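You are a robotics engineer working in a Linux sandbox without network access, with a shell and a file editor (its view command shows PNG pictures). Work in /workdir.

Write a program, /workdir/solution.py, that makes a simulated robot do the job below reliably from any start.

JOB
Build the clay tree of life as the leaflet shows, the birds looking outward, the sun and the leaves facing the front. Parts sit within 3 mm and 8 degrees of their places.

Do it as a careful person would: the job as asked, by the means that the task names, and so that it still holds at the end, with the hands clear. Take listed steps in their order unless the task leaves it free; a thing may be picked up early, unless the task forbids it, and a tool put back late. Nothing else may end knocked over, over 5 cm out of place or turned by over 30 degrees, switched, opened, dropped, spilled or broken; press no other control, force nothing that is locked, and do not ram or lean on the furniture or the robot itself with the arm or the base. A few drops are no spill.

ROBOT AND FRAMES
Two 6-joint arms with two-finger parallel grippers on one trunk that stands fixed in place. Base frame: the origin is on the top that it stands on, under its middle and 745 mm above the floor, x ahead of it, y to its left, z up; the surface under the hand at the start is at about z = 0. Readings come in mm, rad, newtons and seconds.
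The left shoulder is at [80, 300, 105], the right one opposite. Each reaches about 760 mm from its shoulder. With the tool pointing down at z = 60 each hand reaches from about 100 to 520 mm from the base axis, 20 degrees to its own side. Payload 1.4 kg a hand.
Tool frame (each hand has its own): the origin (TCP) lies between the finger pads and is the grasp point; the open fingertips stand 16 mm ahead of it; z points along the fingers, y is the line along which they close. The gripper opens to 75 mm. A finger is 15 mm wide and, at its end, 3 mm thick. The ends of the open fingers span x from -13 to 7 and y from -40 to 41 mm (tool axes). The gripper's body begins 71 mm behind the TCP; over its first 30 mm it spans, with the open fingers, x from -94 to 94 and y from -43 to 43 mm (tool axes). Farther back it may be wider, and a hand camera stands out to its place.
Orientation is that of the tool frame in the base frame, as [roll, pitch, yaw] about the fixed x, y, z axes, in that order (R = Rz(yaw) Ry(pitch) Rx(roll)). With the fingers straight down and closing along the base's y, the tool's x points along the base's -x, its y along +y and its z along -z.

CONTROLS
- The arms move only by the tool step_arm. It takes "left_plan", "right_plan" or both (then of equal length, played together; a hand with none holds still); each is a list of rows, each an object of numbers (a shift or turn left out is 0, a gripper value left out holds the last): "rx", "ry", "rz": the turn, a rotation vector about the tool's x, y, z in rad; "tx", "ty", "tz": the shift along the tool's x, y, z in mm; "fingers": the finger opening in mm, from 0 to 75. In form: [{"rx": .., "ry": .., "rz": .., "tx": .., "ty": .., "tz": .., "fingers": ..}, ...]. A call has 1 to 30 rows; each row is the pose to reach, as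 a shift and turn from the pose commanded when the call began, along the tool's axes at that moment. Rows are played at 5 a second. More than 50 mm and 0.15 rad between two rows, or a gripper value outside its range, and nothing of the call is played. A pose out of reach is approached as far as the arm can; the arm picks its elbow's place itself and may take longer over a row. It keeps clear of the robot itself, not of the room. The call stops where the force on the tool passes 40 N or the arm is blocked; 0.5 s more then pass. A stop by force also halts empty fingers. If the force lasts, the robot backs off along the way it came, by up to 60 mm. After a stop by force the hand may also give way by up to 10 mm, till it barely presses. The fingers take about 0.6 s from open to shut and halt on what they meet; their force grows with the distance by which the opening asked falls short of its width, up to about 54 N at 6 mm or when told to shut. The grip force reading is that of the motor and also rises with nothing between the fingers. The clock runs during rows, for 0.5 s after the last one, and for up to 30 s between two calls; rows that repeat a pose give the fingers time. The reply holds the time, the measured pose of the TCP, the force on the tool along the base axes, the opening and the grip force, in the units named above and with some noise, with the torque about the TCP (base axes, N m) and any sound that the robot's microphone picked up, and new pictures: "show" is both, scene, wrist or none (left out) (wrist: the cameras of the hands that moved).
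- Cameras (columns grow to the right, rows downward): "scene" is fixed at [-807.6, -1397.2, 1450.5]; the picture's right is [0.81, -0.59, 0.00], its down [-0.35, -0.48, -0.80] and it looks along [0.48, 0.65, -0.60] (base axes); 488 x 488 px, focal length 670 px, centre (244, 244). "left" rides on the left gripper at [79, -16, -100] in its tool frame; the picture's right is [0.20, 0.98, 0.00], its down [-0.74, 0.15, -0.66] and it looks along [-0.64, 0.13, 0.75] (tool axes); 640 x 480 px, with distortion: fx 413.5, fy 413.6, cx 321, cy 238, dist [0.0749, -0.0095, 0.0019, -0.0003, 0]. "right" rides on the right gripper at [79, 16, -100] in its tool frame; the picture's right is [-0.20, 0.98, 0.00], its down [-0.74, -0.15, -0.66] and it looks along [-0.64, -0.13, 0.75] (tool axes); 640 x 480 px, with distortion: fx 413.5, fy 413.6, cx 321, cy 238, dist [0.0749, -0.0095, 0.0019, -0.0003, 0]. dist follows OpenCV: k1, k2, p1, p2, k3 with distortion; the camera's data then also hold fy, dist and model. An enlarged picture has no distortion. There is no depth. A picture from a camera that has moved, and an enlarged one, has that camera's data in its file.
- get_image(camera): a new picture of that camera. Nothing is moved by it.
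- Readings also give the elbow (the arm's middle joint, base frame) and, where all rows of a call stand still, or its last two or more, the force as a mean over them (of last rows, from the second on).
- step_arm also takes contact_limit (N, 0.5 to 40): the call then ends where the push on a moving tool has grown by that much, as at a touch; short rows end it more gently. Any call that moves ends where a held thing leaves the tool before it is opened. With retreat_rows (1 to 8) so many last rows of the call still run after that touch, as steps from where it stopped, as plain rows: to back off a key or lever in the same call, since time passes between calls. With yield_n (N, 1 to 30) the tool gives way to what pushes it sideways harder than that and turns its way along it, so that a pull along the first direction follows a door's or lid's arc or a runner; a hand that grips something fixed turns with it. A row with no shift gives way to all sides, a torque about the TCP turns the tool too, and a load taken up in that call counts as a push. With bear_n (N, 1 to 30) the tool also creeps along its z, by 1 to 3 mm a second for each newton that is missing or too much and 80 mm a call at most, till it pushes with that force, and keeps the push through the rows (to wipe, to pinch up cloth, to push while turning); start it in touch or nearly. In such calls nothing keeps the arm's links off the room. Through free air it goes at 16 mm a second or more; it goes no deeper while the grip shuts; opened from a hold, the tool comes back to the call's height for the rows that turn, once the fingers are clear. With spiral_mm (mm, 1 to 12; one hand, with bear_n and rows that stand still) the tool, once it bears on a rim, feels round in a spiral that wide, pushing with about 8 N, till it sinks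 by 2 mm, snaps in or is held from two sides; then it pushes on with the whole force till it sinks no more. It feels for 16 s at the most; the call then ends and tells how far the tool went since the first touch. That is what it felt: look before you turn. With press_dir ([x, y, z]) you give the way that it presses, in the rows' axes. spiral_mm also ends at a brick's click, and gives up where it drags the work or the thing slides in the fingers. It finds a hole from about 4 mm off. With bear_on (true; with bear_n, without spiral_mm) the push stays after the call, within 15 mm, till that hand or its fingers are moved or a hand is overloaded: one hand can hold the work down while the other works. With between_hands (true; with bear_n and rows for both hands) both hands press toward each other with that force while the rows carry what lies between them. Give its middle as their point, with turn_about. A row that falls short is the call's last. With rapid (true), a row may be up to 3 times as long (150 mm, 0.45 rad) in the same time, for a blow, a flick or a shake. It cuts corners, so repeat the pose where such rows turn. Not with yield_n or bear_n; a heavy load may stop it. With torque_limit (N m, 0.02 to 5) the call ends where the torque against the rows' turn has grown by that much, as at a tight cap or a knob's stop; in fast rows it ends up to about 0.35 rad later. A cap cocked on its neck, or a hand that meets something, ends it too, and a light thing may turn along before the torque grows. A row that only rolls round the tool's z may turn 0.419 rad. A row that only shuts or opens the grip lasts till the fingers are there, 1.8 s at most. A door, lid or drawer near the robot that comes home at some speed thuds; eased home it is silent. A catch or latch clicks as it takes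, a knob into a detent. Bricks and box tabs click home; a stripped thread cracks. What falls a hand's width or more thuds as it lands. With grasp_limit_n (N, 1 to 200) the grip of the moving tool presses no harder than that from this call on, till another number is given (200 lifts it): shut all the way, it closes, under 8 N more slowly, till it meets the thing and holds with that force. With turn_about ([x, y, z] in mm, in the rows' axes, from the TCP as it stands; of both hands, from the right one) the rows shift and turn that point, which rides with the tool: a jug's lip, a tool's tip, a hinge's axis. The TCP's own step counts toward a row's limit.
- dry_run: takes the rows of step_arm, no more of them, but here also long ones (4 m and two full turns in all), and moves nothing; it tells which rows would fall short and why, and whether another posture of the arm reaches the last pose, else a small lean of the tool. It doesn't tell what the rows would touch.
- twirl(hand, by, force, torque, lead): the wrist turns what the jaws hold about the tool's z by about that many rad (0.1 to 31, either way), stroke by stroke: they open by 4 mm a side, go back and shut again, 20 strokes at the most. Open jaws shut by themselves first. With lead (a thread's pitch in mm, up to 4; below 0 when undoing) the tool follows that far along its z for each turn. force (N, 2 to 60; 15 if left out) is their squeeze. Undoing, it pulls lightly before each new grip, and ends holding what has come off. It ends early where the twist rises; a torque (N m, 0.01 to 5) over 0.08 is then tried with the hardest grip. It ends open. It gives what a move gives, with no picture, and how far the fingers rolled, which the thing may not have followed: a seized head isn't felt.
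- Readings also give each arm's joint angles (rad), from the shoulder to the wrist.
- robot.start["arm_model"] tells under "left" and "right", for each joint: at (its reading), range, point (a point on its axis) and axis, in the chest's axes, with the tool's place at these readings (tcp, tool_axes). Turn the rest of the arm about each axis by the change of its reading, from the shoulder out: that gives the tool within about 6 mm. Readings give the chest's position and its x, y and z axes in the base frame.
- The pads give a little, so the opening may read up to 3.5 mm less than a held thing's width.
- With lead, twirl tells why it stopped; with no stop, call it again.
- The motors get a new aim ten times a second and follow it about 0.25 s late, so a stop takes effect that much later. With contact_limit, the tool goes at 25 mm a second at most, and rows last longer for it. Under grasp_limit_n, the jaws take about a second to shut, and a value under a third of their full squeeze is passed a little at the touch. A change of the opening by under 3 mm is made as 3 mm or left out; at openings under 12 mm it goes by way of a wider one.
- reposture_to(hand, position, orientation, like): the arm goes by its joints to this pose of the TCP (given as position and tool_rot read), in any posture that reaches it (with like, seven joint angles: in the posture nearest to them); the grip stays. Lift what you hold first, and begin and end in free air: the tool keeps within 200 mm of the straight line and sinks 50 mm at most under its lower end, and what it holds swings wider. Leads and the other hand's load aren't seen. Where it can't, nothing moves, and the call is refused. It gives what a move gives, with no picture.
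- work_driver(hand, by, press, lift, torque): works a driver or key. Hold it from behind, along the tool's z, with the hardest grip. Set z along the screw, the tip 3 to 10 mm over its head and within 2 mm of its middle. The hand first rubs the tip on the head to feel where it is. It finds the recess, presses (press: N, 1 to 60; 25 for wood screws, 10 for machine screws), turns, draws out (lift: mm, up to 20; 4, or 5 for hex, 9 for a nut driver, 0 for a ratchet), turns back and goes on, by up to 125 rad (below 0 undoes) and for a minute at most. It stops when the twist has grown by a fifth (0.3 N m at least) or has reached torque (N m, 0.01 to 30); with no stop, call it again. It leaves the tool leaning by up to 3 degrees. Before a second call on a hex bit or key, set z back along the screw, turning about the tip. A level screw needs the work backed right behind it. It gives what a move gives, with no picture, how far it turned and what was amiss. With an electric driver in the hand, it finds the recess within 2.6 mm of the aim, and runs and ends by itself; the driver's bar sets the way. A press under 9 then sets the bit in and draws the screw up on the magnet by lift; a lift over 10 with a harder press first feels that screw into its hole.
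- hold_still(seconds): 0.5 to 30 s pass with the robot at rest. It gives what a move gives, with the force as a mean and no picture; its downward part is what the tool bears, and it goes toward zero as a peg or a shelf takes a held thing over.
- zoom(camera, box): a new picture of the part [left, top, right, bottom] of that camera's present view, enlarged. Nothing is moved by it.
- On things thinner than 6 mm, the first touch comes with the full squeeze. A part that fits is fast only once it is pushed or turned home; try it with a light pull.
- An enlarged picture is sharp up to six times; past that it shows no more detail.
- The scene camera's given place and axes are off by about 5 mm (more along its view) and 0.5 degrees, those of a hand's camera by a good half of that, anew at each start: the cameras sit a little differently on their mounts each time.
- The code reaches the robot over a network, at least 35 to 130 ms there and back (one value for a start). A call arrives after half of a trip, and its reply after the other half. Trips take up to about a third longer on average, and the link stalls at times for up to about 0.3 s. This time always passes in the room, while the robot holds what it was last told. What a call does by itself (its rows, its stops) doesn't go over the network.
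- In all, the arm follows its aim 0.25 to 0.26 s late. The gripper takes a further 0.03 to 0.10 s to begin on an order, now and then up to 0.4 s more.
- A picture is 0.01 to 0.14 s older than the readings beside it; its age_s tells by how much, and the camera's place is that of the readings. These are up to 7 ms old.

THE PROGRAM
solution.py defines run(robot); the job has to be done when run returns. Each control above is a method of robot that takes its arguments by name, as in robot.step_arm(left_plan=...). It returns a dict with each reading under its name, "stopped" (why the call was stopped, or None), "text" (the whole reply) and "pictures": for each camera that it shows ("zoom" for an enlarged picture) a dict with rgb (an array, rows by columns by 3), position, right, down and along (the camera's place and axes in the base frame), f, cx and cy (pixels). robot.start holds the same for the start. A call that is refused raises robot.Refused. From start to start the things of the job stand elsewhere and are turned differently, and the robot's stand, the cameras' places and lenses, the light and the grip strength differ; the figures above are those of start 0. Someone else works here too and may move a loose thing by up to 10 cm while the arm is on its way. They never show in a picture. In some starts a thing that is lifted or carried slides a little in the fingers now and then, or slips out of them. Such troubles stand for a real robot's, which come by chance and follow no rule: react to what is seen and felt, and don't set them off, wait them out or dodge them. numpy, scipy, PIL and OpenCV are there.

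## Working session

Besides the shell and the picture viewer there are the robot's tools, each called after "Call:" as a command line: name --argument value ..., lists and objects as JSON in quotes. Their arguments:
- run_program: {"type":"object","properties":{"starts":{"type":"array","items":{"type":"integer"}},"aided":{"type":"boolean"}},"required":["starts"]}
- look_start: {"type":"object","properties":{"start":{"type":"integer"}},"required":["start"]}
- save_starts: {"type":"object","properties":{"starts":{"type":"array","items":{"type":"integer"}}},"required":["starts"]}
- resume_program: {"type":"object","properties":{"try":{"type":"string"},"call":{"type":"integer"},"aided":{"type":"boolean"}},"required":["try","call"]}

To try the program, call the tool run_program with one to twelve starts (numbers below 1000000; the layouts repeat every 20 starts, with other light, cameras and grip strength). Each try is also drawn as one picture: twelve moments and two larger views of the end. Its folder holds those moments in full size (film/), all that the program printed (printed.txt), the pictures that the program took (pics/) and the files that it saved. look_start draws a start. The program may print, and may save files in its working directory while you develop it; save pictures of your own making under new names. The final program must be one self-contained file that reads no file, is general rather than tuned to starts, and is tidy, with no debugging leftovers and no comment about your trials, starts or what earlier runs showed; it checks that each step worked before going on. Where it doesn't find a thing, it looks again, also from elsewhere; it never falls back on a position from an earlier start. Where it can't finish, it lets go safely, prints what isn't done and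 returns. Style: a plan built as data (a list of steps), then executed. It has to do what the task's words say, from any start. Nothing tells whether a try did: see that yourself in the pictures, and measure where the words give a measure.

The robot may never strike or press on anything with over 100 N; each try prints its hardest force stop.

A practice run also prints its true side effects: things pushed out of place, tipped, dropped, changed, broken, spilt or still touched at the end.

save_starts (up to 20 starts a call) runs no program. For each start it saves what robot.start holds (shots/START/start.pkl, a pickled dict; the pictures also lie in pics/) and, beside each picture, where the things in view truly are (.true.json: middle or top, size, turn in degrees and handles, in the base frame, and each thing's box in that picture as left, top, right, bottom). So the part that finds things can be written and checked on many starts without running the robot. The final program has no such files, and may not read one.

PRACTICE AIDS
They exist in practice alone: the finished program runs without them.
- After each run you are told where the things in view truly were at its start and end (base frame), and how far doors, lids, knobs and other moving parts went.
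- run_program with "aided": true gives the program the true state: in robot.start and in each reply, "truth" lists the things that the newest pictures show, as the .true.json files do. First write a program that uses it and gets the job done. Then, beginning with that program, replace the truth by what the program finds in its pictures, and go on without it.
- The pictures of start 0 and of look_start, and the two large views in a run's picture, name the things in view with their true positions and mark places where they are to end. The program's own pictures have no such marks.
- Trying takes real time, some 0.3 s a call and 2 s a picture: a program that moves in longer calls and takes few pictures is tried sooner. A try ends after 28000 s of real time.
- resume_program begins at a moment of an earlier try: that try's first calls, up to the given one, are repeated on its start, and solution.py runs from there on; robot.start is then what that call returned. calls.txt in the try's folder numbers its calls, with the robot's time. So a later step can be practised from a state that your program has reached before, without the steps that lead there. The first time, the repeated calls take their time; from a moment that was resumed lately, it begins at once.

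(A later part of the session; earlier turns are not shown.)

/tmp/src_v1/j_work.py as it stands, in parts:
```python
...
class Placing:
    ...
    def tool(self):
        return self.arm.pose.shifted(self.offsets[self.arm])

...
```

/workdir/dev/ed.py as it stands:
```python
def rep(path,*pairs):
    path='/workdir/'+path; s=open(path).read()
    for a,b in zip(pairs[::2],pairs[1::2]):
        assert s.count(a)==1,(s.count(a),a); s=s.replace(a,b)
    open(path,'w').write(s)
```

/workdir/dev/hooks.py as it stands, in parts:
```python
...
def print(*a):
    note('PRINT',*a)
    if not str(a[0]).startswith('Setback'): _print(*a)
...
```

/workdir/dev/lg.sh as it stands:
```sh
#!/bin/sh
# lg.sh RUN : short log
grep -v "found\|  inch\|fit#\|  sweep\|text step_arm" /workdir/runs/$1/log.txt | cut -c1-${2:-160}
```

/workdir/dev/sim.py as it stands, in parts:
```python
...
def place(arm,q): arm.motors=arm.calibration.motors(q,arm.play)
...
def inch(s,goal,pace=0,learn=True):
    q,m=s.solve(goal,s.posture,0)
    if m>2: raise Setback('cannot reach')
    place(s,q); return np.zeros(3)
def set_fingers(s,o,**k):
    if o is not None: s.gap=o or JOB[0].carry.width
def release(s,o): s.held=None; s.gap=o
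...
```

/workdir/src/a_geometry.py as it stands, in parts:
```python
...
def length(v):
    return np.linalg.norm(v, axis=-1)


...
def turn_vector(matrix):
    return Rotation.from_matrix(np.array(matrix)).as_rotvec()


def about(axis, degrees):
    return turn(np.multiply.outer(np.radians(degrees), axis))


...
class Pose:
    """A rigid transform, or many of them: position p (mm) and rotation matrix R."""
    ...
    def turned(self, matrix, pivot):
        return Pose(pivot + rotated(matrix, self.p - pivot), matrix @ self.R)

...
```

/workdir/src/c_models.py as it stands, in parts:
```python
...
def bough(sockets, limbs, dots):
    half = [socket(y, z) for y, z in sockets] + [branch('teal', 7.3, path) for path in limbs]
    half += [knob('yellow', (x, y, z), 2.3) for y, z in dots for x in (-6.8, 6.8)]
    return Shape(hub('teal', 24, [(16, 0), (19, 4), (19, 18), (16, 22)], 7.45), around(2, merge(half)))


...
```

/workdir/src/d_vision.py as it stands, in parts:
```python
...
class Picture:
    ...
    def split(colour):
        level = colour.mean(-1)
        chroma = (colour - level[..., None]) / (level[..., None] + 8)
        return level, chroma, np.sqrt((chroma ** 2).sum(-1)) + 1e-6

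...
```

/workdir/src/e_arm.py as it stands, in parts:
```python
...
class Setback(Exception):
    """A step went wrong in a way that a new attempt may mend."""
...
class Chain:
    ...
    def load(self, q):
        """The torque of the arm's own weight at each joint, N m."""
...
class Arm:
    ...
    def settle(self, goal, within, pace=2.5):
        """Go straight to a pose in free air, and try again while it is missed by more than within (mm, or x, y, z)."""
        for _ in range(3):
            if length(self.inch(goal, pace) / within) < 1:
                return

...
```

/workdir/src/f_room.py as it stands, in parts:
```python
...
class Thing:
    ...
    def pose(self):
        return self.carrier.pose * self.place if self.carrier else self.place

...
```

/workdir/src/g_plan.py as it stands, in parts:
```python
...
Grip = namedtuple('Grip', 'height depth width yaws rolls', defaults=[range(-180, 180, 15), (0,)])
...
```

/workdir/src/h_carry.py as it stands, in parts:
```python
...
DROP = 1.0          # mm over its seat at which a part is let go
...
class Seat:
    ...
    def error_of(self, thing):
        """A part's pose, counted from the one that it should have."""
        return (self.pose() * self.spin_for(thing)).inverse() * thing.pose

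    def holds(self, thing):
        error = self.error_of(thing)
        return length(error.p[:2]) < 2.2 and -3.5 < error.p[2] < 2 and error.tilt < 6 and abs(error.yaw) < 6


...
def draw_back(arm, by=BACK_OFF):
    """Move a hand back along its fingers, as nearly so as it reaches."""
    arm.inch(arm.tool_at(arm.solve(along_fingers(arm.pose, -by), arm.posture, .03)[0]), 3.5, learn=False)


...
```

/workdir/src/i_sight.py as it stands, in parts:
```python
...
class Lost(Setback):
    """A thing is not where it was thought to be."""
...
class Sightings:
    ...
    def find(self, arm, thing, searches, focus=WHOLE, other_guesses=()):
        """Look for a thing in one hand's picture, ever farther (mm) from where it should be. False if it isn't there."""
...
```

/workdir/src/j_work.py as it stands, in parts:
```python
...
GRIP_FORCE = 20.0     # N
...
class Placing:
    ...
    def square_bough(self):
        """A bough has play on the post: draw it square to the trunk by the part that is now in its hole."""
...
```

```bash
cd /workdir; grep -n -m1 -B14 -A22 "left the tool" runs/017_start33/log.txt | grep -v "trunk 0\|found" | cut -c1-170 | tail -34; grep "short" runs/017_start33/truth.txt | tail -8; cat runs/017_start33/printed.txt | tail -5
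```

```text
868-[508]   sweep right 16 off [-0.  2.6 1.6]
869-[509]  fit#731 short bough 0.73 d [-0.5 2.2 0.8] [0.1 -0.3 0.2]
870-[510]   inch right off [0.5 0.5 0.7] deg 0.12 F [3.3 -1.2 0.9]
871-[511]   inch right off [-1.2 0.6 -0.9] deg 0.21 F [-1. -0.6 -1.2]
872-[512]   inch right off [-0.6 1.4 -0.5] deg 0.15 F [0.4 -0.1 -0.4]
873-[513]   fingers 0 gap 36.20 force 20.40
874-[514]   inch right off [1.1 -0.  2.9] deg 0.43 F [-0.1 -0.1 -1.6]
875-[515]  fit#733 short bough 0.55 d [-1. -0.5 -0.2] [-0. -0.2 -0.2]
876-[515]  HOLD moved [0.6 0.3 0.2] [0.2 -0.1 0.1] gap 36.20
877-[516]   sweep left 15 off [0.3 0.8 3.4]
879-[517]  TREE trunk [332.5 96.1  0. ] 0.26 offsets [0. 0. 0.] [-0.  0. -0.4] chi 0
880:[518] text step_arm ['stopped in row 5 (right hand): the held thing left the tool; the commanded pose is now the measured one']
881-[519] PRINT Setback: the right arm stopped: stopped in row 5 (right hand): the held thing left the tool; the commanded pose is now the measured one.
882-[519] STATE c519 call 519 real 2463 cpu 191 {'reposture_to': 3, 'step_arm': 1977, 'get_image': 100, 'zoom': 133}
883-[520]   fingers None gap 74.80 force 0.00
884-[521]   fingers None gap 0.00 force 25.20
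885-[522]   sweep left 9 off [-0.5 0.3 4.6]
886-[523]   sweep right 13 off [0. 1.9 4. ]
887-[524]   sweep left 23 off [-1.5 -0.6 0.3]
888-[526]   sweep left 14 off [-3.4 1.2 3.4]
889-[528]   sweep left 16 off [0.5 4.3 6. ]
890-[530]   sweep left 11 off [-1.8 1.1 1. ]
891-[532]   sweep left 13 off [2.6 1.9 3.7]
892-[534]   sweep left 9 off [-1.5 -0.2 3. ]
893-[536]   sweep left 6 off [-1.7 -0.9 1.8]
894-[538]   sweep left 12 off [0.5 3.1 4.6]
895-[540]   sweep left 16 off [-1.3 0.  2.7]
896-[542]   sweep left 8 off [-1.9 2.4 2.3]
897-[545]   sweep left 28 off [2.4 1.9 5.7]
898-[547]   sweep left 13 off [-1.7 0.9 3.5]
899-[549]   sweep left 22 off [-3.3 0.7 3. ]
900-[550]   sweep right 20 off [0.2 -0.3 1.7]
901-[552]   sweep right 6 off [-0.3 -1.3 0.2]
902-[554]   sweep right 5 off [-0.8 -2.3 -1.3]
[1] short bough ((460.0, -260.0, 32.0), -90.0, 0)
[513] short bough ((459.0, -259.0, 32.0), -90.0, 0)
[514] short bough ((460.0, -259.0, 63.0), -90.0, 0)
[516] short bough ((459.0, -259.0, 63.0), -90.0, 0)
[518] short bough ((536.0, -264.0, 19.0), -93.0, 110)
left to do: ['short bough', 'sun', 'left yellow flower', 'right yellow flower', 'left bird', 'right bird', 'left candle', 'right candle']
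```

```bash
cd /workdir; dev/lg.sh 017_start29 170 | grep -v STATE | head -90
```

```text
[81] area [[215.6 -414.8]
 [553.4 577.1]]
[81] STEP pear
[81] TAKE pear [331.1 405.5 15. ] left yaw 96 -> -45 pitch 35 roll 0 cost 7.24
[82]   fingers 38.00 gap 38.10 force 0.00
[87]   fingers 0 gap 23.00 force 16.50
[89]  HOLD moved [-0.  0.5 -0.2] [0. 0. -0.] gap 23.00
[91]  TREE trunk [333.4 95.4  0. ] 0.08 offsets [0. 0. 0.] [-1.5 0.8 -1. ] chi 1
[93]  watcher at [-144. -212.7 110.4] own [-87.7 71.  94.6]
[95] PRINT Setback: the trunk is not where it was.
[96]   fingers None gap 23.00 force 16.40
[97]   fingers None gap 75.10 force 0.10
[125] area [[215.6 -414.8]
 [553.4 577.1]]
[125] STEP pear
[126]  HOLD moved [0.1 0. -0.1] [-0.1 -0.  0.1] gap 23.00
[128]  TREE trunk [343.7 83.2  0. ] -5.09 offsets [0. 0. 0.] [-0.5 0.4 -0.2] chi 0
[130] text reposture_to ['stops so far: 1, the hardest at 40 N']
[130] PRINT Setback: the left arm stopped: stopped in row 21 (left hand): the force on the tool passed its limit at 40 N (the readings are from after the stop); the comma
[131]   fingers None gap 22.70 force 16.20
[132]   fingers None gap 75.10 force 0.10
[164] area [[215.6 -414.8]
 [553.4 577.1]]
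[164] STEP pear
[165]  HOLD moved [0.1 -0. -0.1] [-0. -0. 0.] gap 22.70
[167]  TREE trunk [344.2 82.4  0. ] -5.29 offsets [0. 0. 0.] [-0.9 0.9 -0.1] chi 0
[168]  watcher at [-197.6 -175.2 112.7] own [-84.2 87.5 83.1]
[170]  TREE trunk [344.4 82.1  0. ] -5.45 offsets [0. 0. 0.] [-2.7 4.5 -0.2] chi 1
[172]  SIGHT xy [-6.8 7.2] over 19.22 lean [0.9 -2.2] yaw 0.00 offsets [0. 0. 0.] [-3.1 3.5 0.4] gap 22.70 chi 0/2
[177]  SIGHT xy [-3.9 1.8] over 4.40 lean [0.7 -0.5] yaw -0.00 offsets [0. 0. 0.] [-2.9 3.9 1. ] gap 22.70 chi 0/2
[182]  SIGHT xy [0.3 -1. ] over 1.05 lean [-0.3 0.5] yaw -0.00 offsets [0. 0. 0.] [-2.7 4.2 1.6] gap 22.70 chi 0/3
[187]  SIGHT xy [-0.1 -1.4] over 1.49 lean [-0.1 0.3] yaw 0.00 offsets [0. 0. 0.] [-2.6 4.4 1.8] gap 22.70 chi 0/2
[190]  SIGHT xy [0.5 0. ] over 3.09 lean [0. 0.1] yaw -0.00 offsets [0. 0. 0.] [-2.6 4.4 1.9] gap 22.70 chi 0/1
[193]  SIGHT xy [2.1 3.5] over -0.11 lean [-0.4 -1.1] yaw -0.00 offsets [0. 0. 0.] [-2.6 4.5 2. ] gap 22.70 chi 0/1
[196]  SIGHT xy [2.4 -1.5] over 11.20 lean [-0.2 0. ] yaw -0.00 offsets [0. 0. 0.] [-2.4 4.7 2.3] gap 22.70 chi 0/0
[201]  SIGHT xy [1. -0.1] over 3.95 lean [-0.3 0.1] yaw 0.00 offsets [0. 0. 0.] [-2.4 4.7 2.4] gap 22.70 chi 0/0
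[206]  SIGHT xy [1.2 -0.4] over 1.43 lean [-0.3 0.2] yaw 0.00 offsets [0. 0. 0.] [-2.3 4.6 2.4] gap 22.70 chi 0/0
[211]  SIGHT xy [0.1 -0. ] over 2.24 lean [0.1 0.1] yaw 0.00 offsets [0. 0. 0.] [-2.3 4.7 2.4] gap 22.70 chi 0/0
[214]  SIGHT xy [-1.4 5.2] over -0.01 lean [0.2 -1.2] yaw 0.00 offsets [0. 0. 0.] [-2.3 4.7 2.4] gap 22.70 chi 0/0
[217]  SIGHT xy [-1.2 2.3] over 14.12 lean [-0.1 -0.2] yaw -0.00 offsets [0. 0. 0.] [-2.3 4.9 2.4] gap 22.70 chi 0/0
[221]  SIGHT xy [0.3 0.4] over 3.64 lean [-0. -0.] yaw -0.00 offsets [0. 0. 0.] [-2.3 4.9 2.4] gap 22.70 chi 0/0
[224]  SIGHT xy [-2.1 4.4] over -0.02 lean [0.3 -1.5] yaw -0.00 offsets [0. 0. 0.] [-2.3 5.  2.4] gap 22.70 chi 0/0
[227]  SIGHT xy [0.9 0.3] over 12.51 lean [-0.2 -0.3] yaw -0.00 offsets [0. 0. 0.] [-2.3 5.1 2.5] gap 22.70 chi 0/0
[232]  SIGHT xy [-0.9 -0.5] over 2.25 lean [0.1 0.2] yaw 0.00 offsets [0. 0. 0.] [-2.3 5.1 2.5] gap 22.70 chi 0/0
[237]  SIGHT xy [-0.3 0.9] over 3.63 lean [0.1 -0.2] yaw -0.00 offsets [0. 0. 0.] [-2.3 5.1 2.5] gap 22.70 chi 0/0
[240]  SIGHT xy [-1.5 6.6] over 0.32 lean [0.3 -1.5] yaw 0.00 offsets [0. 0. 0.] [-2.4 5.2 2.5] gap 22.70 chi 0/0
[241] PRINT Setback: the pear does not go onto its seat.
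[242]   fingers None gap 22.70 force 17.00
[244]   fingers None gap 75.10 force 0.00
[244] STEP pear
[245]  HOLD moved [0. -0. 0.] [0. -0.1 0. ] gap 22.70
[246]  watcher at [-195.2 -174.1 109.7] own [-93.  86.9 101.9]
[248]  TREE trunk [343.8 79.2 -0. ] -7.55 offsets [0. 0. 0.] [-1.6 6.2 1.2] chi 1
[250]  SIGHT xy [0.7 -0.4] over 32.94 lean [-0.1 -0.3] yaw 0.00 offsets [0. 0. 0.] [-1.  5.5 1.6] gap 22.70 chi 0/1
[253]  SIGHT xy [-0.7 -0.1] over 4.00 lean [0.1 0.1] yaw -0.00 offsets [0. 0. 0.] [-1.  5.5 1.6] gap 22.70 chi 0/0
[256]  SIGHT xy [-0.7 4. ] over 0.18 lean [0.3 -1.2] yaw 0.00 offsets [0. 0. 0.] [-1.3 5.7 1.6] gap 22.70 chi 0/0
[259]  SIGHT xy [0. 1.1] over 11.24 lean [-0.2 -0.1] yaw 0.00 offsets [0. 0. 0.] [-1.2 5.6 1.8] gap 22.70 chi 0/0
[262]  SIGHT xy [0.6 -0.1] over 3.64 lean [-0.1 0.2] yaw -0.00 offsets [0. 0. 0.] [-1.2 5.6 1.8] gap 22.70 chi 0/0
[265]  SIGHT xy [-1.2 5. ] over -0.15 lean [0.2 -1.3] yaw -0.00 offsets [0. 0. 0.] [-1.2 5.6 1.8] gap 22.70 chi 0/0
[268]  SIGHT xy [-0.1 0.4] over 10.54 lean [0. -0.] yaw 0.00 offsets [0. 0. 0.] [-1.2 5.7 1.9] gap 22.70 chi 0/0
[271]  SIGHT xy [0. 0.2] over 2.64 lean [-0. -0.1] yaw -0.00 offsets [0. 0. 0.] [-1.2 5.7 1.9] gap 22.70 chi 0/0
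[274]  SIGHT xy [-1.7 6.4] over -0.00 lean [0.3 -1.3] yaw -0.00 offsets [0. 0. 0.] [-1.2 5.7 1.9] gap 22.70 chi 0/0
[277]  SIGHT xy [0.4 0.9] over 10.50 lean [-0.1 0.1] yaw 0.00 offsets [0. 0. 0.] [-1.1 5.5 1.9] gap 22.70 chi 0/0
[280]  SIGHT xy [-0.4 -0.3] over 2.71 lean [-0.1 0.3] yaw -0.00 offsets [0. 0. 0.] [-1.1 5.5 1.9] gap 22.70 chi 0/0
[283]  SIGHT xy [-2.3 7.1] over -0.03 lean [0.4 -1.6] yaw -0.00 offsets [0. 0. 0.] [-1.1 5.5 1.9] gap 22.70 chi 0/0
[284] PRINT Setback: the pear does not go onto its seat.
[285]   fingers None gap 22.70 force 16.30
[287]   fingers None gap 75.10 force 0.00
[315] area [[215.6 -414.8]
 [553.4 577.1]]
[315] STEP pear
[316]  HOLD moved [0.1 -0. -0.1] [-0.1 -0.  0.1] gap 22.70
[318]  TREE trunk [342.  70.7 -0. ] -8.96 offsets [0. 0. 0.] [-0.1 0.4 0.1] chi 0
[319]  watcher at [-196.2 -175.2 114.2] own [-58.9 113.6 84.8]
[321]  TREE trunk [342.  70.7 -0. ] -8.99 offsets [0. 0. 0.] [-0.1 0.6 0.1] chi 0
[323]  SIGHT xy [-5.3 -0.7] over 16.69 lean [0.8 -0.3] yaw -0.00 offsets [0. 0. 0.] [0.1 0.3 0.3] gap 22.70 chi 0/0
[328]  SIGHT xy [-3.9 2.5] over 5.13 lean [0.5 -0.6] yaw 0.00 offsets [0. 0. 0.] [0.1 0.5 0.6] gap 22.70 chi 0/0
[333]  SIGHT xy [-3.1 2.5] over 4.97 lean [0.6 -0.6] yaw -0.00 offsets [0. 0. 0.] [0.2 0.6 0.7] gap 22.70 chi 0/0
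[338]  SIGHT xy [-0.8 0.1] over 3.97 lean [-0. -0.2] yaw 0.00 offsets [0. 0. 0.] [0.4 0.7 1. ] gap 22.70 chi 0/0
[341]  SIGHT xy [-2.4 4.8] over -0.14 lean [0.3 -1.3] yaw -0.00 offsets [0. 0. 0.] [0.4 0.8 1.1] gap 22.70 chi 0/0
[344]  SIGHT xy [0.6 -3.7] over 6.03 lean [-0.3 1.4] yaw -0.00 offsets [0. 0. 0.] [1. 1. 1.4] gap 22.70 chi 0/0
[349]  SIGHT xy [2.1 0.5] over 3.08 lean [-0.6 -0.1] yaw 0.00 offsets [0. 0. 0.] [0.9 1.3 1.5] gap 22.70 chi 0/0
[354]  SIGHT xy [0.3 -1.4] over 0.16 lean [-0.2 0.7] yaw -0.00 offsets [0. 0. 0.] [0.9 1.3 1.6] gap 22.70 chi 0/0
[359]  SIGHT xy [0.1 -0.4] over 0.31 lean [-0.1 0.5] yaw -0.00 offsets [0. 0. 0.] [0.9 1.3 1.6] gap 22.70 chi 0/0
[362]  SIGHT xy [-0.8 4.7] over -0.17 lean [0.3 -0.9] yaw 0.00 offsets [0. 0. 0.] [1. 1.4 1.6] gap 22.70 chi 0/0
[365]  SIGHT xy [2.1 -3.4] over 7.84 lean [-0.2 1. ] yaw 0.00 offsets [0. 0. 0.] [1.2 1.5 1.7] gap 22.70 chi 0/0
[370]  SIGHT xy [0.2 -0.2] over 0.23 lean [-0.8 -0.1] yaw -0.00 offsets [0. 0. 0.] [1.4 1.5 1.8] gap 22.70 chi 0/0
[373]  SIGHT xy [-1.9 4.7] over -0.19 lean [0.2 -1.2] yaw 0.00 offsets [0. 0. 0.] [1.3 1.4 1.7] gap 22.70 chi 0/0
[376]  SIGHT xy [0.3 -2.5] over 7.07 lean [-0.1 1.1] yaw 0.00 offsets [0. 0. 0.] [1.6 1.6 1.7] gap 22.70 chi 0/0
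[381]  SIGHT xy [1. 0.4] over 1.62 lean [-0.2 0.1] yaw 0.00 offsets [0. 0. 0.] [1.6 1.6 1.7] gap 22.70 chi 0/0
```

```bash
cd /workdir; grep -i "trunk" runs/017_start29/truth.txt | head -20; grep -n "fit#" runs/017_start29/log.txt | head -24 | cut -c1-120; grep "found trunk" runs/017_start29/log.txt
```

```text
[1] tree trunk ((330.0, 95.0, 90.0), -90.0, 0)
[1] trunk bead ((330.0, 462.0, 29.0), -90.0, 0)
[28] tree trunk ((271.0, 114.0, 90.0), -89.0, 0)
[93] tree trunk ((281.0, 103.0, 90.0), -95.0, 0)
[129] tree trunk ((281.0, 102.0, 90.0), -95.0, 0)
[168] tree trunk ((282.0, 97.0, 90.0), -97.0, 0)
[174] tree trunk ((281.0, 96.0, 90.0), -97.0, 0)
[175] tree trunk ((281.0, 96.0, 90.0), -98.0, 0)
[178] tree trunk ((280.0, 94.0, 90.0), -98.0, 0)
[179] tree trunk ((279.0, 94.0, 90.0), -98.0, 0)
[180] tree trunk ((279.0, 93.0, 90.0), -98.0, 0)
[184] tree trunk ((279.0, 92.0, 90.0), -98.0, 0)
[185] tree trunk ((278.0, 92.0, 90.0), -98.0, 0)
[222] tree trunk ((278.0, 91.0, 90.0), -99.0, 0)
[254] tree trunk ((279.0, 90.0, 90.0), -99.0, 0)
[319] tree trunk ((278.0, 90.0, 90.0), -99.0, 0)
[324] tree trunk ((278.0, 89.0, 90.0), -99.0, 0)
[331] tree trunk ((277.0, 89.0, 90.0), -99.0, 0)
[334] tree trunk ((277.0, 88.0, 90.0), -99.0, 0)
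[336] tree trunk ((276.0, 88.0, 90.0), -99.0, 0)
69:[84]  fit#246 pear 0.69 d [-2.4 1.1 1. ] [0.4 0.4 -3. ]
74:[89]  fit#248 pear 0.67 d [-0.4 -0.6 0.3] [-0. -0. -0.1]
77:[91]  fit#250 trunk 0.77 d [1.2 -0.5 0.9] [0.1 0.2 0.9]
81:[95]  fit#253 trunk 0.13 d [2.1 -1.3 0.7] [0. -0. 0.]
82:[95]  fit#254 trunk 0.12 d [3.2 -3.6 0.2] [0. -0.  0.1]
83:[95]  fit#255 trunk 0.06 d [0. -0.2 0.2] [0. 0. 0.]
84:[95]  fit#256 trunk 0.05 d [-0.1 -0.4 -0. ] [0.1 -0.  0. ]
127:[126]  fit#343 pear 0.70 d [-1.1 -0.3 0.2] [0.2 -0.1 -0.3]
130:[128]  fit#345 trunk 0.85 d [0.5 -0.2 -0. ] [0.1 0.1 -0.1]
198:[165]  fit#411 pear 0.71 d [-0.9 -0.3 0.2] [0.1 -0.2 -0. ]
202:[167]  fit#413 trunk 0.84 d [1.3 -0.8 -0.1] [0.1 0.1 -0.2]
207:[170]  fit#416 trunk 0.77 d [1.2 -4.9 -0.1] [0.  0.3 -1.1]
208:[170]  fit#417 trunk 0.05 d [0.2 -1.7 0.4] [0.1 0. 0.1]
209:[170]  fit#418 trunk 0.06 d [0.1 -1.7 0.5] [0.1 0. 0.1]
211:[172]  fit#421 pear 0.63 d [0.2 -0.2 0. ] [-0.2 0.1 -0.7]
212:[172]  fit#422 trunk 0.08 d [0.1 -2.  0.3] [-0. -0. -0.1]
213:[172]  fit#423 trunk 0.08 d [0. -2.  0.3] [-0. -0. -0.1]
214:[172]  fit#424 trunk 0.75 d [3.2 2.9 -1.5] [0.3 -0.1 -1.1]
215:[172]  fit#425 pear 0.01 d [-0.2 0.2 -0.1] [-0. -0. -0.]
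216:[172]  fit#426 pear 0.01 d [-0.3 0.2 -0.1] [0. -0. -0.]
224:[177]  fit#429 pear 0.63 d [-0.1 0.1 0. ] [-0.1 -0.4 -1.2]
225:[177]  fit#430 trunk 0.04 d [0.5 0.4 0.1] [0. 0. -0.]
226:[177]  fit#431 trunk 0.09 d [-0.  5. -1.4] [0. -0.1 -0.1]
227:[177]  fit#432 trunk 0.74 d [1.1 0.3 -1.6] [0.2 -0.1 -0.6]
[81]   found trunk [333.2 95.5 -0. ] yaw -0.14 tilt 0.00
[125]   found trunk [343.7 83.2  0. ] yaw -5.05 tilt 0.00
[164]   found trunk [344.2 82.5  0. ] yaw -5.24 tilt 0.00
[315]   found trunk [342.  70.7  0. ] yaw -8.94 tilt 0.00
```

```bash
cd /workdir; grep -n -m1 -B10 -A4 "left the tool" runs/016_start26/log.txt | grep -v "trunk 0\|found" | cut -c1-170; grep "long" runs/016_start26/truth.txt | tail -6; echo; for r in runs/016_* runs/017_*; do echo $r $(grep "HOLD" $r/log.txt | python3 -c "
import sys,re
for l in sys.stdin:
    a=[list(map(float,x.split())) for x in re.findall(r'\[([^\]]*)\]',l)]
    if max(map(abs,a[1]))>2.5 or max(map(abs,a[2]))>3: print(a[0],a[1],a[2],end='; ')
"); done; sed -n '515,520p' runs/017_start33/calls.txt
```

```text
288-[150] text step_arm ["left joints allow a turn about the tool's z of: [0.349, -3.84]"]
289-[150]   inch left off [0.8 -0.4 2. ] deg 0.43 F [1.6 0.6 -0.8]
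290-[151] text step_arm ["left joints allow a turn about the tool's z of: [0.349, -3.84]"]
291-[151]   inch left off [-1.2 1.9 0.2] deg 0.30 F [-0.4 -0.9 -1.3]
292-[152] text step_arm ["left joints allow a turn about the tool's z of: [0.349, -3.84]"]
293-[152]   inch left off [3.3 1.1 3.3] deg 0.42 F [1.5 1.2 -0.3]
294-[153] text step_arm ["left joints allow a turn about the tool's z of: [0.349, -3.84]"]
295-[153]   inch left off [-2.8 -1.1 -3.1] deg 0.65 F [1.3 1.2 -0.4]
296-[154] text step_arm ["left joints allow a turn about the tool's z of: [0.349, -3.84]"]
297-[154]   fingers 0 gap 35.30 force 17.00
298:[155] text step_arm ["left joints allow a turn about the tool's z of: [0.349, -3.84]", 'stopped in row 17 (left hand): the held thing left the tool; the commanded pos
299-[156] PRINT Setback: the left arm stopped: stopped in row 17 (left hand): the held thing left the tool; the commanded pose is now the measured one.
300-[156] STATE c156 call 156 real 726 cpu 48 {'reposture_to': 3, 'step_arm': 560, 'get_image': 25, 'zoom': 36}
301-[157] text step_arm ["left joints allow a turn about the tool's z of: [0.349, -3.84]"]
302-[157]   fingers None gap 0.00 force 3.30
[390] long bough ((333.0, 95.0, 95.0), -88.0, 0)
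[393] long bough ((332.0, 95.0, 95.0), -89.0, 0)
[420] long bough ((333.0, 95.0, 95.0), -90.0, 0)
[461] long bough ((333.0, 95.0, 95.0), -89.0, 0)
[473] long bough ((333.0, 95.0, 95.0), -90.0, 1)
[477] long bough ((333.0, 95.0, 95.0), -90.0, 0)

runs/016_start20
runs/016_start21
runs/016_start22
runs/016_start23
runs/016_start24 [197.0] [4.1, 1.0, 7.7] [-0.2, 0.0, -0.2];
runs/016_start25
runs/016_start26
runs/016_start27
runs/017_start28
runs/017_start29
runs/017_start30
runs/017_start31
runs/017_start32
runs/017_start33 [370.0] [0.7, 1.8, 0.2] [3.3, -0.3, -1.7];
runs/017_start34
runs/017_start35 [151.0] [-0.0, 3.6, -0.7] [2.2, -0.5, 2.1]; [525.0] [-2.4, -1.0, 0.7] [-1.6, 4.1, 0.7];
runs/017_start36
runs/017_start37
515 1275.0 s zoom
516 1279.9 s step_arm
517 1280.0 s get_image
518 1283.3 s step_arm
519 1284.1 s reposture_to
520 1285.3 s step_arm
```

```bash
cd /workdir; for r in runs/016_* runs/017_*; do echo $r $(awk '/STEP/{s=$3" "$4} /TAKE/{first=1} /SIGHT/{first=0} /fit#/ && first{print s": "$0}' $r/log.txt | python3 -c "
import sys,re
for l in sys.stdin:
    m=re.match(r'(.*): \[(\d+)\]\s+fit#(\d+) (.*) ([\d.]+) d \[(.*)\] \[(.*)\]',l)
    if not m: continue
    d=list(map(float,m[6].split())); t=list(map(float,m[7].split()))
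    if float(m[5])>.3 and (max(map(abs,d))>4.5 or max(map(abs,t[:2]))>3) and m[4]!='trunk': print(m[1],m[2],m[4],m[5],d,t,end='; ')
"); done | cut -c1-400
```

```text
runs/016_start20
runs/016_start21 left leaf 156 leaf 0.36 [0.8, 3.5, -4.7] [0.3, -0.9, 1.3]; right leaf 188 leaf 0.67 [0.2, -0.9, -0.4] [3.4, 0.8, 2.5];
runs/016_start22
runs/016_start23 long bough 193 long bough 0.35 [1.6, 0.9, -10.3] [-0.8, -0.2, 0.2];
runs/016_start24 right leaf 197 leaf 0.36 [2.0, 6.1, -3.9] [-0.5, 0.7, 0.3]; right leaf 197 leaf 0.36 [0.9, 8.8, -4.5] [0.5, 1.7, 0.3];
runs/016_start25
runs/016_start26
runs/016_start27
runs/017_start28
runs/017_start29
runs/017_start30 long bough 138 long bough 0.57 [0.1, 1.0, -4.7] [-0.0, 0.0, -0.0]; right leaf 248 leaf 0.43 [0.2, -5.0, -1.7] [-0.7, -0.2, -1.4]; right leaf 248 leaf 0.32 [-0.4, 7.4, 1.3] [-0.1, 3.3, 0.5]; right leaf 248 leaf 0.48 [1.4, -7.5, -2.9] [2.5, -4.0, -0.9];
runs/017_start31
runs/017_start32 right yellow 782 yellow flower 0.62 [0.1, -3.8, -5.0] [-1.6, -1.1, -0.3]; right bird 863 bird 0.32 [-1.8, -1.6, 0.3] [-0.3, 3.2, -0.3]; right bird 863 bird 0.32 [-1.8, -1.6, 0.3] [-0.3, 3.2, -0.3]; left candle 911 candle 0.78 [-5.3, -3.4, 2.8] [1.9, -0.9, 0.4]; right candle 955 candle 0.81 [-4.7, 3.5, 2.1] [0.5, -1.5, 1.0];
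runs/017_start33 right pink 370 pink flower 0.61 [-0.2, -1.5, 0.2] [1.3, -3.6, 0.4];
runs/017_start34 right bird 800 bird 0.70 [0.0, -0.3, -0.1] [1.5, 3.8, 2.4];
runs/017_start35 left holder 525 holder 0.71 [0.4, 0.8, -0.3] [-3.1, 3.8, -0.1]; right leaf 639 leaf 0.66 [-0.4, -0.8, -0.4] [3.1, 1.2, 0.7]; right leaf 864 leaf 0.61 [-1.9, -1.5, 1.4] [-0.4, 3.7, 3.0];
runs/017_start36
runs/017_start37
```

```bash
cd /workdir; cat > /tmp/st.py <<'E'
import re,glob,numpy as np
pairs={}; firsts=[]
for f in glob.glob('runs/017_*/log.txt'):
    seq=[]; L=[l for l in open(f) if 'text step' not in l]
    for l in L:
        m=re.match(r'\[\d+\]\s+inch (\w+) off \[(.*?)\]',l)
        if m: seq.append(np.array(list(map(float,m[2].split()))))
        else:
            if 'SIGHT' in l or 'fit#' in l: kind='line'
            elif 'fingers 0' in l: kind='take'
            else: kind=None
            if kind and len(seq)>1 and len(seq)<7:
                for k in range(len(seq)-1): pairs.setdefault((kind,k),[]).append((seq[k],seq[k+1]))
            seq=[]
for k,v in sorted(pairs.items()):
    v=np.array(v); a,b=v[:,0],v[:,1]
    print(k,len(v),'rms a',np.sqrt((a**2).mean(0)).round(2),'rms b',np.sqrt((b**2).mean(0)).round(2),'mean a',a.mean(0).round(2),'b',b.mean(0).round(2),'slope',((a*b).sum(0)/(a*a).sum(0)).round(2))
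E
python3 /tmp/st.py
```

```text
('line', 0) 342 rms a [1.22 0.98 1.5 ] rms b [1.04 0.91 1.56] mean a [0.1  0.08 0.3 ] b [ 0.05 -0.12 -0.25] slope [0.37 0.35 0.17]
('line', 1) 180 rms a [1.25 1.04 1.74] rms b [1.01 0.72 1.55] mean a [ 0.   -0.19 -0.13] b [ 0.02 -0.02 -0.04] slope [0.34 0.14 0.04]
('take', 0) 149 rms a [1.22 1.28 1.69] rms b [1.08 1.   1.45] mean a [-0.16 -0.15 -0.17] b [-0.19 -0.11 -0.26] slope [0.28 0.23 0.06]
('take', 1) 90 rms a [1.3  1.16 1.78] rms b [1.09 0.88 1.44] mean a [-0.28 -0.11 -0.46] b [-0.02 -0.12 -0.5 ] slope [0.24 0.21 0.08]
('take', 2) 49 rms a [1.37 1.11 1.87] rms b [1.38 1.01 1.58] mean a [-0.06 -0.2  -0.74] b [-0.28  0.19 -0.63] slope [-0.31 -0.07  0.  ]
('take', 3) 10 rms a [1.95 1.55 1.91] rms b [1.17 0.7  1.57] mean a [-0.25  0.67 -0.42] b [-0.56 -0.23 -0.65] slope [ 0.11 -0.03 -0.33]
('take', 4) 3 rms a [1.46 0.83 2.66] rms b [1.16 0.17 1.68] mean a [-1.1  -0.5  -2.47] b [-0.03 -0.1  -1.1 ] slope [-0.38  0.1   0.51]
```

View /workdir/runs/017_start33/film.png

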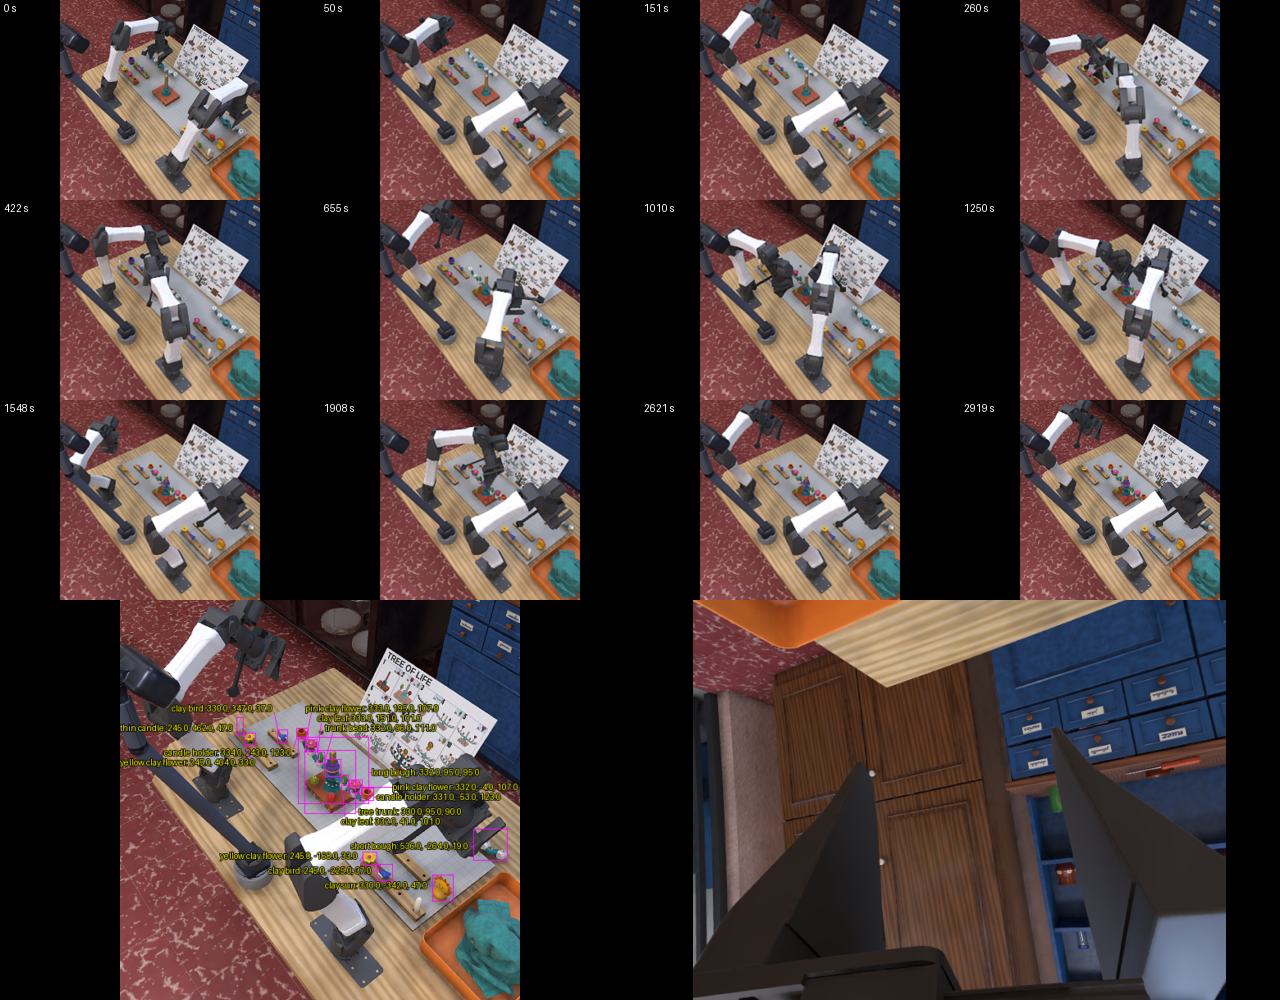

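```bash
cd /workdir; grep -i "tree trunk" runs/016_start22/truth.txt | head -4; cat runs/017_start33/truth.txt | awk '{$1="";print}' | sed 's/((.*//' | sort | uniq -c; grep -h "basket\|leaflet" runs/017_start33/truth.txt | head; python3 -c "
import json;d=json.load(open('shots/0/pics/000_scene.true.json'));print(d if not isinstance(d,list) else d[:2])" | cut -c1-700
```

```text
[1] tree trunk ((330.0, 95.0, 90.0), -90.0, 0)
[67] tree trunk ((318.0, 21.0, 90.0), -91.0, 0)
     42  candle holder 
      2  clay bird 
     78  clay leaf 
      3  clay pear 
      1  clay sun 
     18  long bough 
     46  pink clay flower 
      5  short bough 
      2  thin candle 
      1  tree trunk 
     10  trunk bead 
      2  yellow clay flower 
{'time_s': 0.0, 'things': [{'name': 'tree trunk', 'centre': [330.0, 95.0, 90.0], 'size': [130.0, 105.0, 162.0], 'yaw': -90.0, 'tilt': 0, 'foot_top_z': [9.0, 171.0], 'box': [224, 219, 270, 274]}, {'name': 'long bough', 'centre': [460.0, 315.0, 35.0], 'size': [321.0, 37.0, 52.0], 'yaw': -90.0, 'tilt': 0, 'foot_top_z': [9.0, 61.0], 'box': [214, 189, 267, 231]}, {'name': 'trunk bead', 'centre': [330.0, 462.0, 29.0], 'size': [38.0, 38.0, 40.0], 'yaw': -90.0, 'tilt': 0, 'foot_top_z': [9.0, 49.0], 'box': [184, 202, 196, 215]}, {'name': 'short bough', 'centre': [460.0, -260.0, 32.0], 'size': [213.0, 37.0, 46.0], 'yaw': -90.0, 'tilt': 0, 'foot_top_z': [9.0, 55.0], 'box': [322, 270, 370, 309]}, {'name
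```

```bash
cd /workdir; cat > /tmp/q.py <<'E'
import sys; sys.path.insert(0,'/workdir/dev')
from vt import *
for run in ('017_start32','017_start34','017_start36'):
    L=pickle.load(open(f'/workdir/runs/{run}/log.pkl','rb'))
    c=[int(l.split(']')[0][1:]) for l in open(f'/workdir/runs/{run}/log.txt') if 'STATE 18' in l][0]
    F=[(i,e) for i,e in enumerate(L) if e['t']=='fit' and e['call']>c]; c0=F[0][1]['call']
    print(run)
    for i,e in [f for f in F if f[1]['call']==c0][:26]:
        g,p=Pose(*e['guess']),Pose(*e['pose']); print('  ',i,e['kind'],round(e['score'],2),e['scores'].round(1),(p.p-g.p).round(1),np.degrees(turn_vector(p.R@g.R.T)).round(0))
E
python3 /tmp/q.py
```

```text
017_start32
   1685 trunk 0.45 [0.4 0.5 0.5 0.5 0.4] [0.1 0.5 0.2] [0. 0. 0.]
   1686 pear 0.86 [0.9 0.8 0.9 0.8 0.8] [ 0.6 -0.2  0.4] [-0. -0. -3.]
   1687 apple 0.71 [0.8 0.8 0.6 0.7 0.6] [ 0.4 -0.1  0.7] [-0. -1. -3.]
   1688 long bough 0.56 [0.6 0.6 0.6 0.6 0.4] [ 0.3 -0.2  0.4] [ 0. -0.  0.]
   1689 leaf 0.66 [0.7 0.6 0.6 0.6 0.6] [ 0.3  0.3 -0.1] [-0. -0. -6.]
   1690 leaf 0.59 [0.7 0.7 0.6 0.5 0.4] [-0.3 -0.1  0.5] [-0. -2. -1.]
   1691 pink flower 0.67 [0.8 0.7 0.6 0.7 0.7] [ 0.6  0.3 -0.9] [-0. -1.  1.]
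   1692 pink flower 0.6 [0.6 0.4 0.7 0.6 0.6] [-0.2  0.5  0.4] [ 0. -0. -1.]
   1693 holder 0.55 [0.7 0.7 0.4 0.3 0.5] [ 1.1  0.3 -1. ] [0. 0. 1.]
   1694 holder 0.71 [0.7 0.7 0.7 0.6 0.7] [-0.3 -0.1 -0.3] [ 0.  0. -1.]
   1695 bead 0.41 [0.3 0.8 0.7 0.1 0.3] [ 1.4 -0.4  0.2] [ 0. -1.  1.]
   1696 short bough 0.51 [0.7 0.6 0.4 0.3 0.6] [ 0.6  0.5 -0.8] [ 0. -0. -0.]
   1697 sun 0.6 [0.8 0.8 0.6 0.6 0.2] [ 1.7  0.2 -2.3] [ 0.  0. -0.]
   1698 yellow flower 0.61 [0.7 0.7 0.8 0.5 0.2] [ 0.7  0.4 -0.4] [ 0. -0. -0.]
   1699 yellow flower 0.59 [0.6 0.7 0.7 0.5 0.3] [ 0.2 -0.3  0.2] [-0.  0. -0.]
   1700 bird 0.58 [0.7 0.7 0.4 0.7 0.2] [ 0.7  0.7 -0.5] [-0.  0.  0.]
   1701 bird 0.61 [0.8 0.7 0.3 0.6 0.5] [ 0.3 -0.  -0.5] [-0. -0. -0.]
   1702 candle 0.51 [0.7 0.7 0.2 0.2 0.8] [-0.7  0.3 -1.1] [ 1. -1.  5.]
   1703 candle 0.79 [0.8 0.7 0.8 0.7 0.8] [ 1.   0.1 -1.1] [ 0. -2. -9.]
   1704 leaf 0.55 [0.7 0.4 0.5 0.6 0.5] [ 0.  -0.   0.1] [-0. -0.  1.]
017_start34
   1337 trunk 0.37 [0.4 0.5 0.3 0.4 0.2] [-0.5  0.2  0.6] [-0. -0.  0.]
   1338 pear 0.77 [0.8 0.7 0.8 0.7 0.7] [ 0.1  0.4 -0.8] [ 0. -0. -1.]
   1339 apple 0.74 [0.8 0.6 0.8 0.6 0.7] [-0.1  0.3 -0.4] [-0. -1.  3.]
   1340 long bough 0.54 [0.  0.7 0.7 0.7 0.3] [0.3 0.3 0.1] [0. 0. 0.]
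   1341 leaf 0.51 [0.5 0.6 0.  0.  0.4] [-0.7  0.2  0.1] [-0.  0. -1.]
   1342 leaf 0.38 [0.  0.  0.  0.4 0. ] [-1.3  0.1 -0. ] [-0. -0. -2.]
   1343 pink flower 0.54 [0.7 0.3 0.5 0.  0.5] [-0.6 -0.  -0. ] [-0.  0. -1.]
   1344 pink flower 0.53 [0.7 0.3 0.5 0.  0.4] [-0.4 -0.1 -0.2] [ -0.   0. -15.]
   1345 pink flower 0.53 [0.6 0.4 0.5 0.  0. ] [-0.8  0.1  0.1] [-0.  0. 13.]
   1346 pink flower 0.76 [0.8 0.8 0.7 0.  0.7] [-0.2 -0.1 -0. ] [-0.  0.  0.]
   1347 holder 0.51 [0.7 0.2 0.  0.  0. ] [-1.2  0.5  0. ] [-0. -0.  0.]
   1348 holder 0.72 [0.8 0.7 0.6 0.7 0.8] [-0.4  0.   0.4] [-0. -0.  0.]
   1349 bead 0.5 [0.7 0.6 0.  0.2 0.5] [-1.3  1.1 -0.4] [ 0.  1. -1.]
   1350 short bough 0.67 [0.7 0.7 0.6 0.6 0.7] [0.5 0.8 0.3] [ 0. -0.  0.]
   1351 sun 0.67 [0.7 0.6 0.8 0.8 0.4] [0.2 0.5 0.3] [ 0.  0. -1.]
   1352 yellow flower 0.66 [0.8 0.6 0.7 0.3 0.8] [ 0.5  0.1 -0.2] [-0.  0.  0.]
   1353 yellow flower 0.74 [0.8 0.7 0.7 0.8 0.7] [ 0.   0.1 -0. ] [-0.  1.  0.]
   1354 bird 0.63 [0.7 0.6 0.4 0.6 0.7] [ 0.2 -0.1 -0.4] [-0.  1. -0.]
   1355 bird 0.71 [0.7 0.7 0.8 0.6 0.6] [0.2 0.3 0.1] [-0.  1.  0.]
   1356 candle 0.79 [0.9 0.7 0.6 0.4 0.6] [-1.5  2.2 -1.4] [ 1.  0. -5.]
   1357 candle 0.88 [0.8 0.8 0.9 0.9 0.8] [ 0.1 -0.1 -3.1] [-0. -0. -5.]
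   1358 candle 0.52 [0.7 0.6 0.4 0.3 0.3] [-0.7  0.7 -0.5] [ 1.  1. -2.]
   1359 candle 0.42 [0.4 0.3 0.4 0.4 0.5] [ 2.4 -2.4  0.2] [-1.  1.  4.]
   1360 candle 0.4 [0.4 0.3 0.4 0.4 0.5] [1.9 2.5 0.2] [-0.  1.  0.]
   1361 candle 0.49 [0.5 0.4 0.6] [0.3 1.7 0. ] [-0.  1. -1.]
   1362 candle 0.25 [0.2 0.3 0.3 0.2 0.2] [-1.3  5.6  0.2] [0. 0. 2.]
017_start36
   1271 trunk 0.43 [0.5 0.5 0.3 0.4 0.5] [0.  0.4 0.3] [-0.  0. -0.]
   1272 pear 0.64 [0.8 0.5 0.4 0.8 0.6] [ 0.   0.1 -0.4] [ 0. -0. -2.]
   1273 apple 0.76 [0.7 0.8 0.8 0.  0.7] [ 0.4 -0.2 -0.3] [-0. -0.  5.]
   1274 long bough 0.58 [0.7 0.6 0.5 0.5 0.6] [0.1 0.4 0.3] [ 0. -0.  0.]
   1275 leaf 0.48 [0.6 0.3 0.4 0.5 0.6] [-0.2 -0.1 -0.2] [-0. -1. -3.]
   1276 leaf 0.62 [0.5 0.6 0.7 0.4 0.5] [-0.1 -0.1 -0.9] [-0.  0. -2.]
   1277 pink flower 0.76 [0.7 0.8 0.8 0.  0.6] [ 0.4 -0.1 -0.7] [-0. -0.  1.]
   1278 pink flower 0.65 [0.7 0.8 0.4 0.7 0.6] [ 0.5 -0.3  0.3] [-0.  0.  0.]
   1279 holder 0.76 [0.8 0.7 0.7 0.  0.7] [-0.3  0.5 -1.4] [ 0. -0. -0.]
   1280 holder 0.6 [0.7 0.6 0.3 0.6 0.8] [ 0.3 -0.8  1. ] [0. 0. 1.]
   1281 bead 0.53 [0.8 0.5 0.2 0.5 0.8] [ 0.4 -0.1  0.8] [ 0. -0.  0.]
   1282 short bough 0.5 [0.8 0.4 0.7 0.6 0.3] [-0.4  0.4  0. ] [ 0. -0.  1.]
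   1283 sun 0.74 [0.8 0.6 0.8 0.7 0.8] [ 0.   0.2 -0.1] [-0.  0.  1.]
   1284 yellow flower 0.77 [0.7 0.8 0.8 0.8 0.8] [ 0.7 -0.7  0.4] [-0.  0.  1.]
   1285 yellow flower 0.69 [0.8 0.5 0.8 0.7 0.7] [ 0.4 -0.3  0.3] [ 0. -0. -0.]
   1286 bird 0.73 [0.7 0.8 0.7 0.7 0.5] [ 0.4 -0.1  0.1] [-0.  0. -0.]
   1287 bird 0.6 [0.7 0.2 0.5 0.7 0.7] [ 0.1 -0.1  0.2] [0. 0. 0.]
   1288 candle 0.77 [0.8 0.7 0.8 0.6 0.5] [ 0.4  0.5 -2.9] [-0.  0.  5.]
   1289 candle 0.74 [0.8 0.9 0.2 0.9 0.8] [ 0.   1.3 -3.2] [0. 0. 1.]
```

```bash
cd /workdir; cp -r src /tmp/src_v2; df -h /workdir /tmp | tail -2; du -sh runs; cat dev/ed.py; cd dev; PYTHONPATH=. python3 - <<'E'
from ed import rep
rep('j_work', """        if not any([seen.find(eye, support, searches, focus) for eye in seen.pictures]):
            raise""", """        if not any([seen.find(eye, support, searches, focus) for eye in seen.pictures]) and arm.held:
            raise""")
rep('j_work', """            tool = self.arm.pose
            square = tool.turned(about(Z, -self.bough.place.yaw), self.bough.pose.p)
            if length(square.p - tool.p) < 1:
                return
            self.arm.inch(square, 1.2, learn=False)
""", """            tool, back = self.arm.pose, about(Z, -self.bough.place.yaw)
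            square = tool.turned(back, self.bough.pose.p).p
            if length(square - tool.p) < 1:
                return
            aim = self.aim(4)
            self.arm.inch(Pose([*square[:2], aim.p[2]], back @ aim.R), 1.2, learn=False)
""")
rep('j_work', """        arm.inch(self.aim(DROP), 2, learn=False)
        if self.bough:
            self.square_bough()
""", """        if self.bough and length((self.mouth - self.bough.pose.p)[:2]) > 75:
            self.square_bough()
        arm.inch(self.aim(DROP), 2, learn=False)
""")
rep('j_work', """    arm.settle(grip, 1.6)
    arm.set_fingers(0, grasp_limit_n=GRIP_FORCE)
    if not -6 < arm.gap - carry.width < 4:
        arm.release(opening)
        draw_back(arm)
        raise Lost(f'the fingers did not close on the {thing.kind}')
""", """    arm.settle(grip, 1.7, tries=6)
    arm.set_fingers(0, grasp_limit_n=GRIP_FORCE)
    if not -6 < arm.gap - carry.width < 4:
        raise Setback(f'the fingers did not close on the {thing.kind}')
""")
rep('e_arm', "    def settle(self, goal, within, pace=2.5):", "    def settle(self, goal, within, tries=3):")
rep('e_arm', """        for _ in range(3):
            if length(self.inch(goal, pace) / within) < 1:""", """        for _ in range(tries):
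            if length(self.inch(goal) / within) < 1:""")
rep('g_plan', "Grip(19.5, 10, 24.5)", "Grip(21.5, 10, 24.5)")
rep('h_carry', """    def holds(self, thing):
        error = self.error_of(thing)
        return length(error.p[:2]) < 2.2 and -3.5 < error.p[2] < 2 and error.tilt < 6 and abs(error.yaw) < 6
""", """    def holds(self, thing, leeway=1.0):
        error = self.error_of(thing)
        return max(length(error.p[:2]) / 2.2, error.p[2] / 2, -error.p[2] / 3.5, error.tilt / 6, abs(error.yaw) / 6) < leeway
""")
E
grep -n "settle(" ../src/*.py
```

```text
/dev/vda        252G  4.5G   77G   6% /
/dev/vda        252G  4.5G   77G   6% /
3.0G	runs
def rep(path,*pairs):
    path='/workdir/'+path; s=open(path).read()
    for a,b in zip(pairs[::2],pairs[1::2]):
        assert s.count(a)==1,(s.count(a),a); s=s.replace(a,b)
    open(path,'w').write(s)
../src/e_arm.py:316:    def settle(self, goal, within, pace=2.5):
../src/j_work.py:29:    arm.settle(along_fingers(grip, -22), 3)
../src/j_work.py:30:    arm.settle(grip, 1.6)
../src/j_work.py:110:            self.arm.settle(self.aim(self.seat.rise + 3), (.9, .9, 2))
../src/j_work.py:152:            arm.settle(self.aim(6), 2)Traceback (most recent call last):
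  File "<stdin>", line 2, in <module>
  File "/workdir/dev/ed.py", line 2, in rep
    path='/workdir/'+path; s=open(path).read()
                             ~~~~^^^^^^
FileNotFoundError: [Errno 2] No such file or directory: '/workdir/j_work'
```

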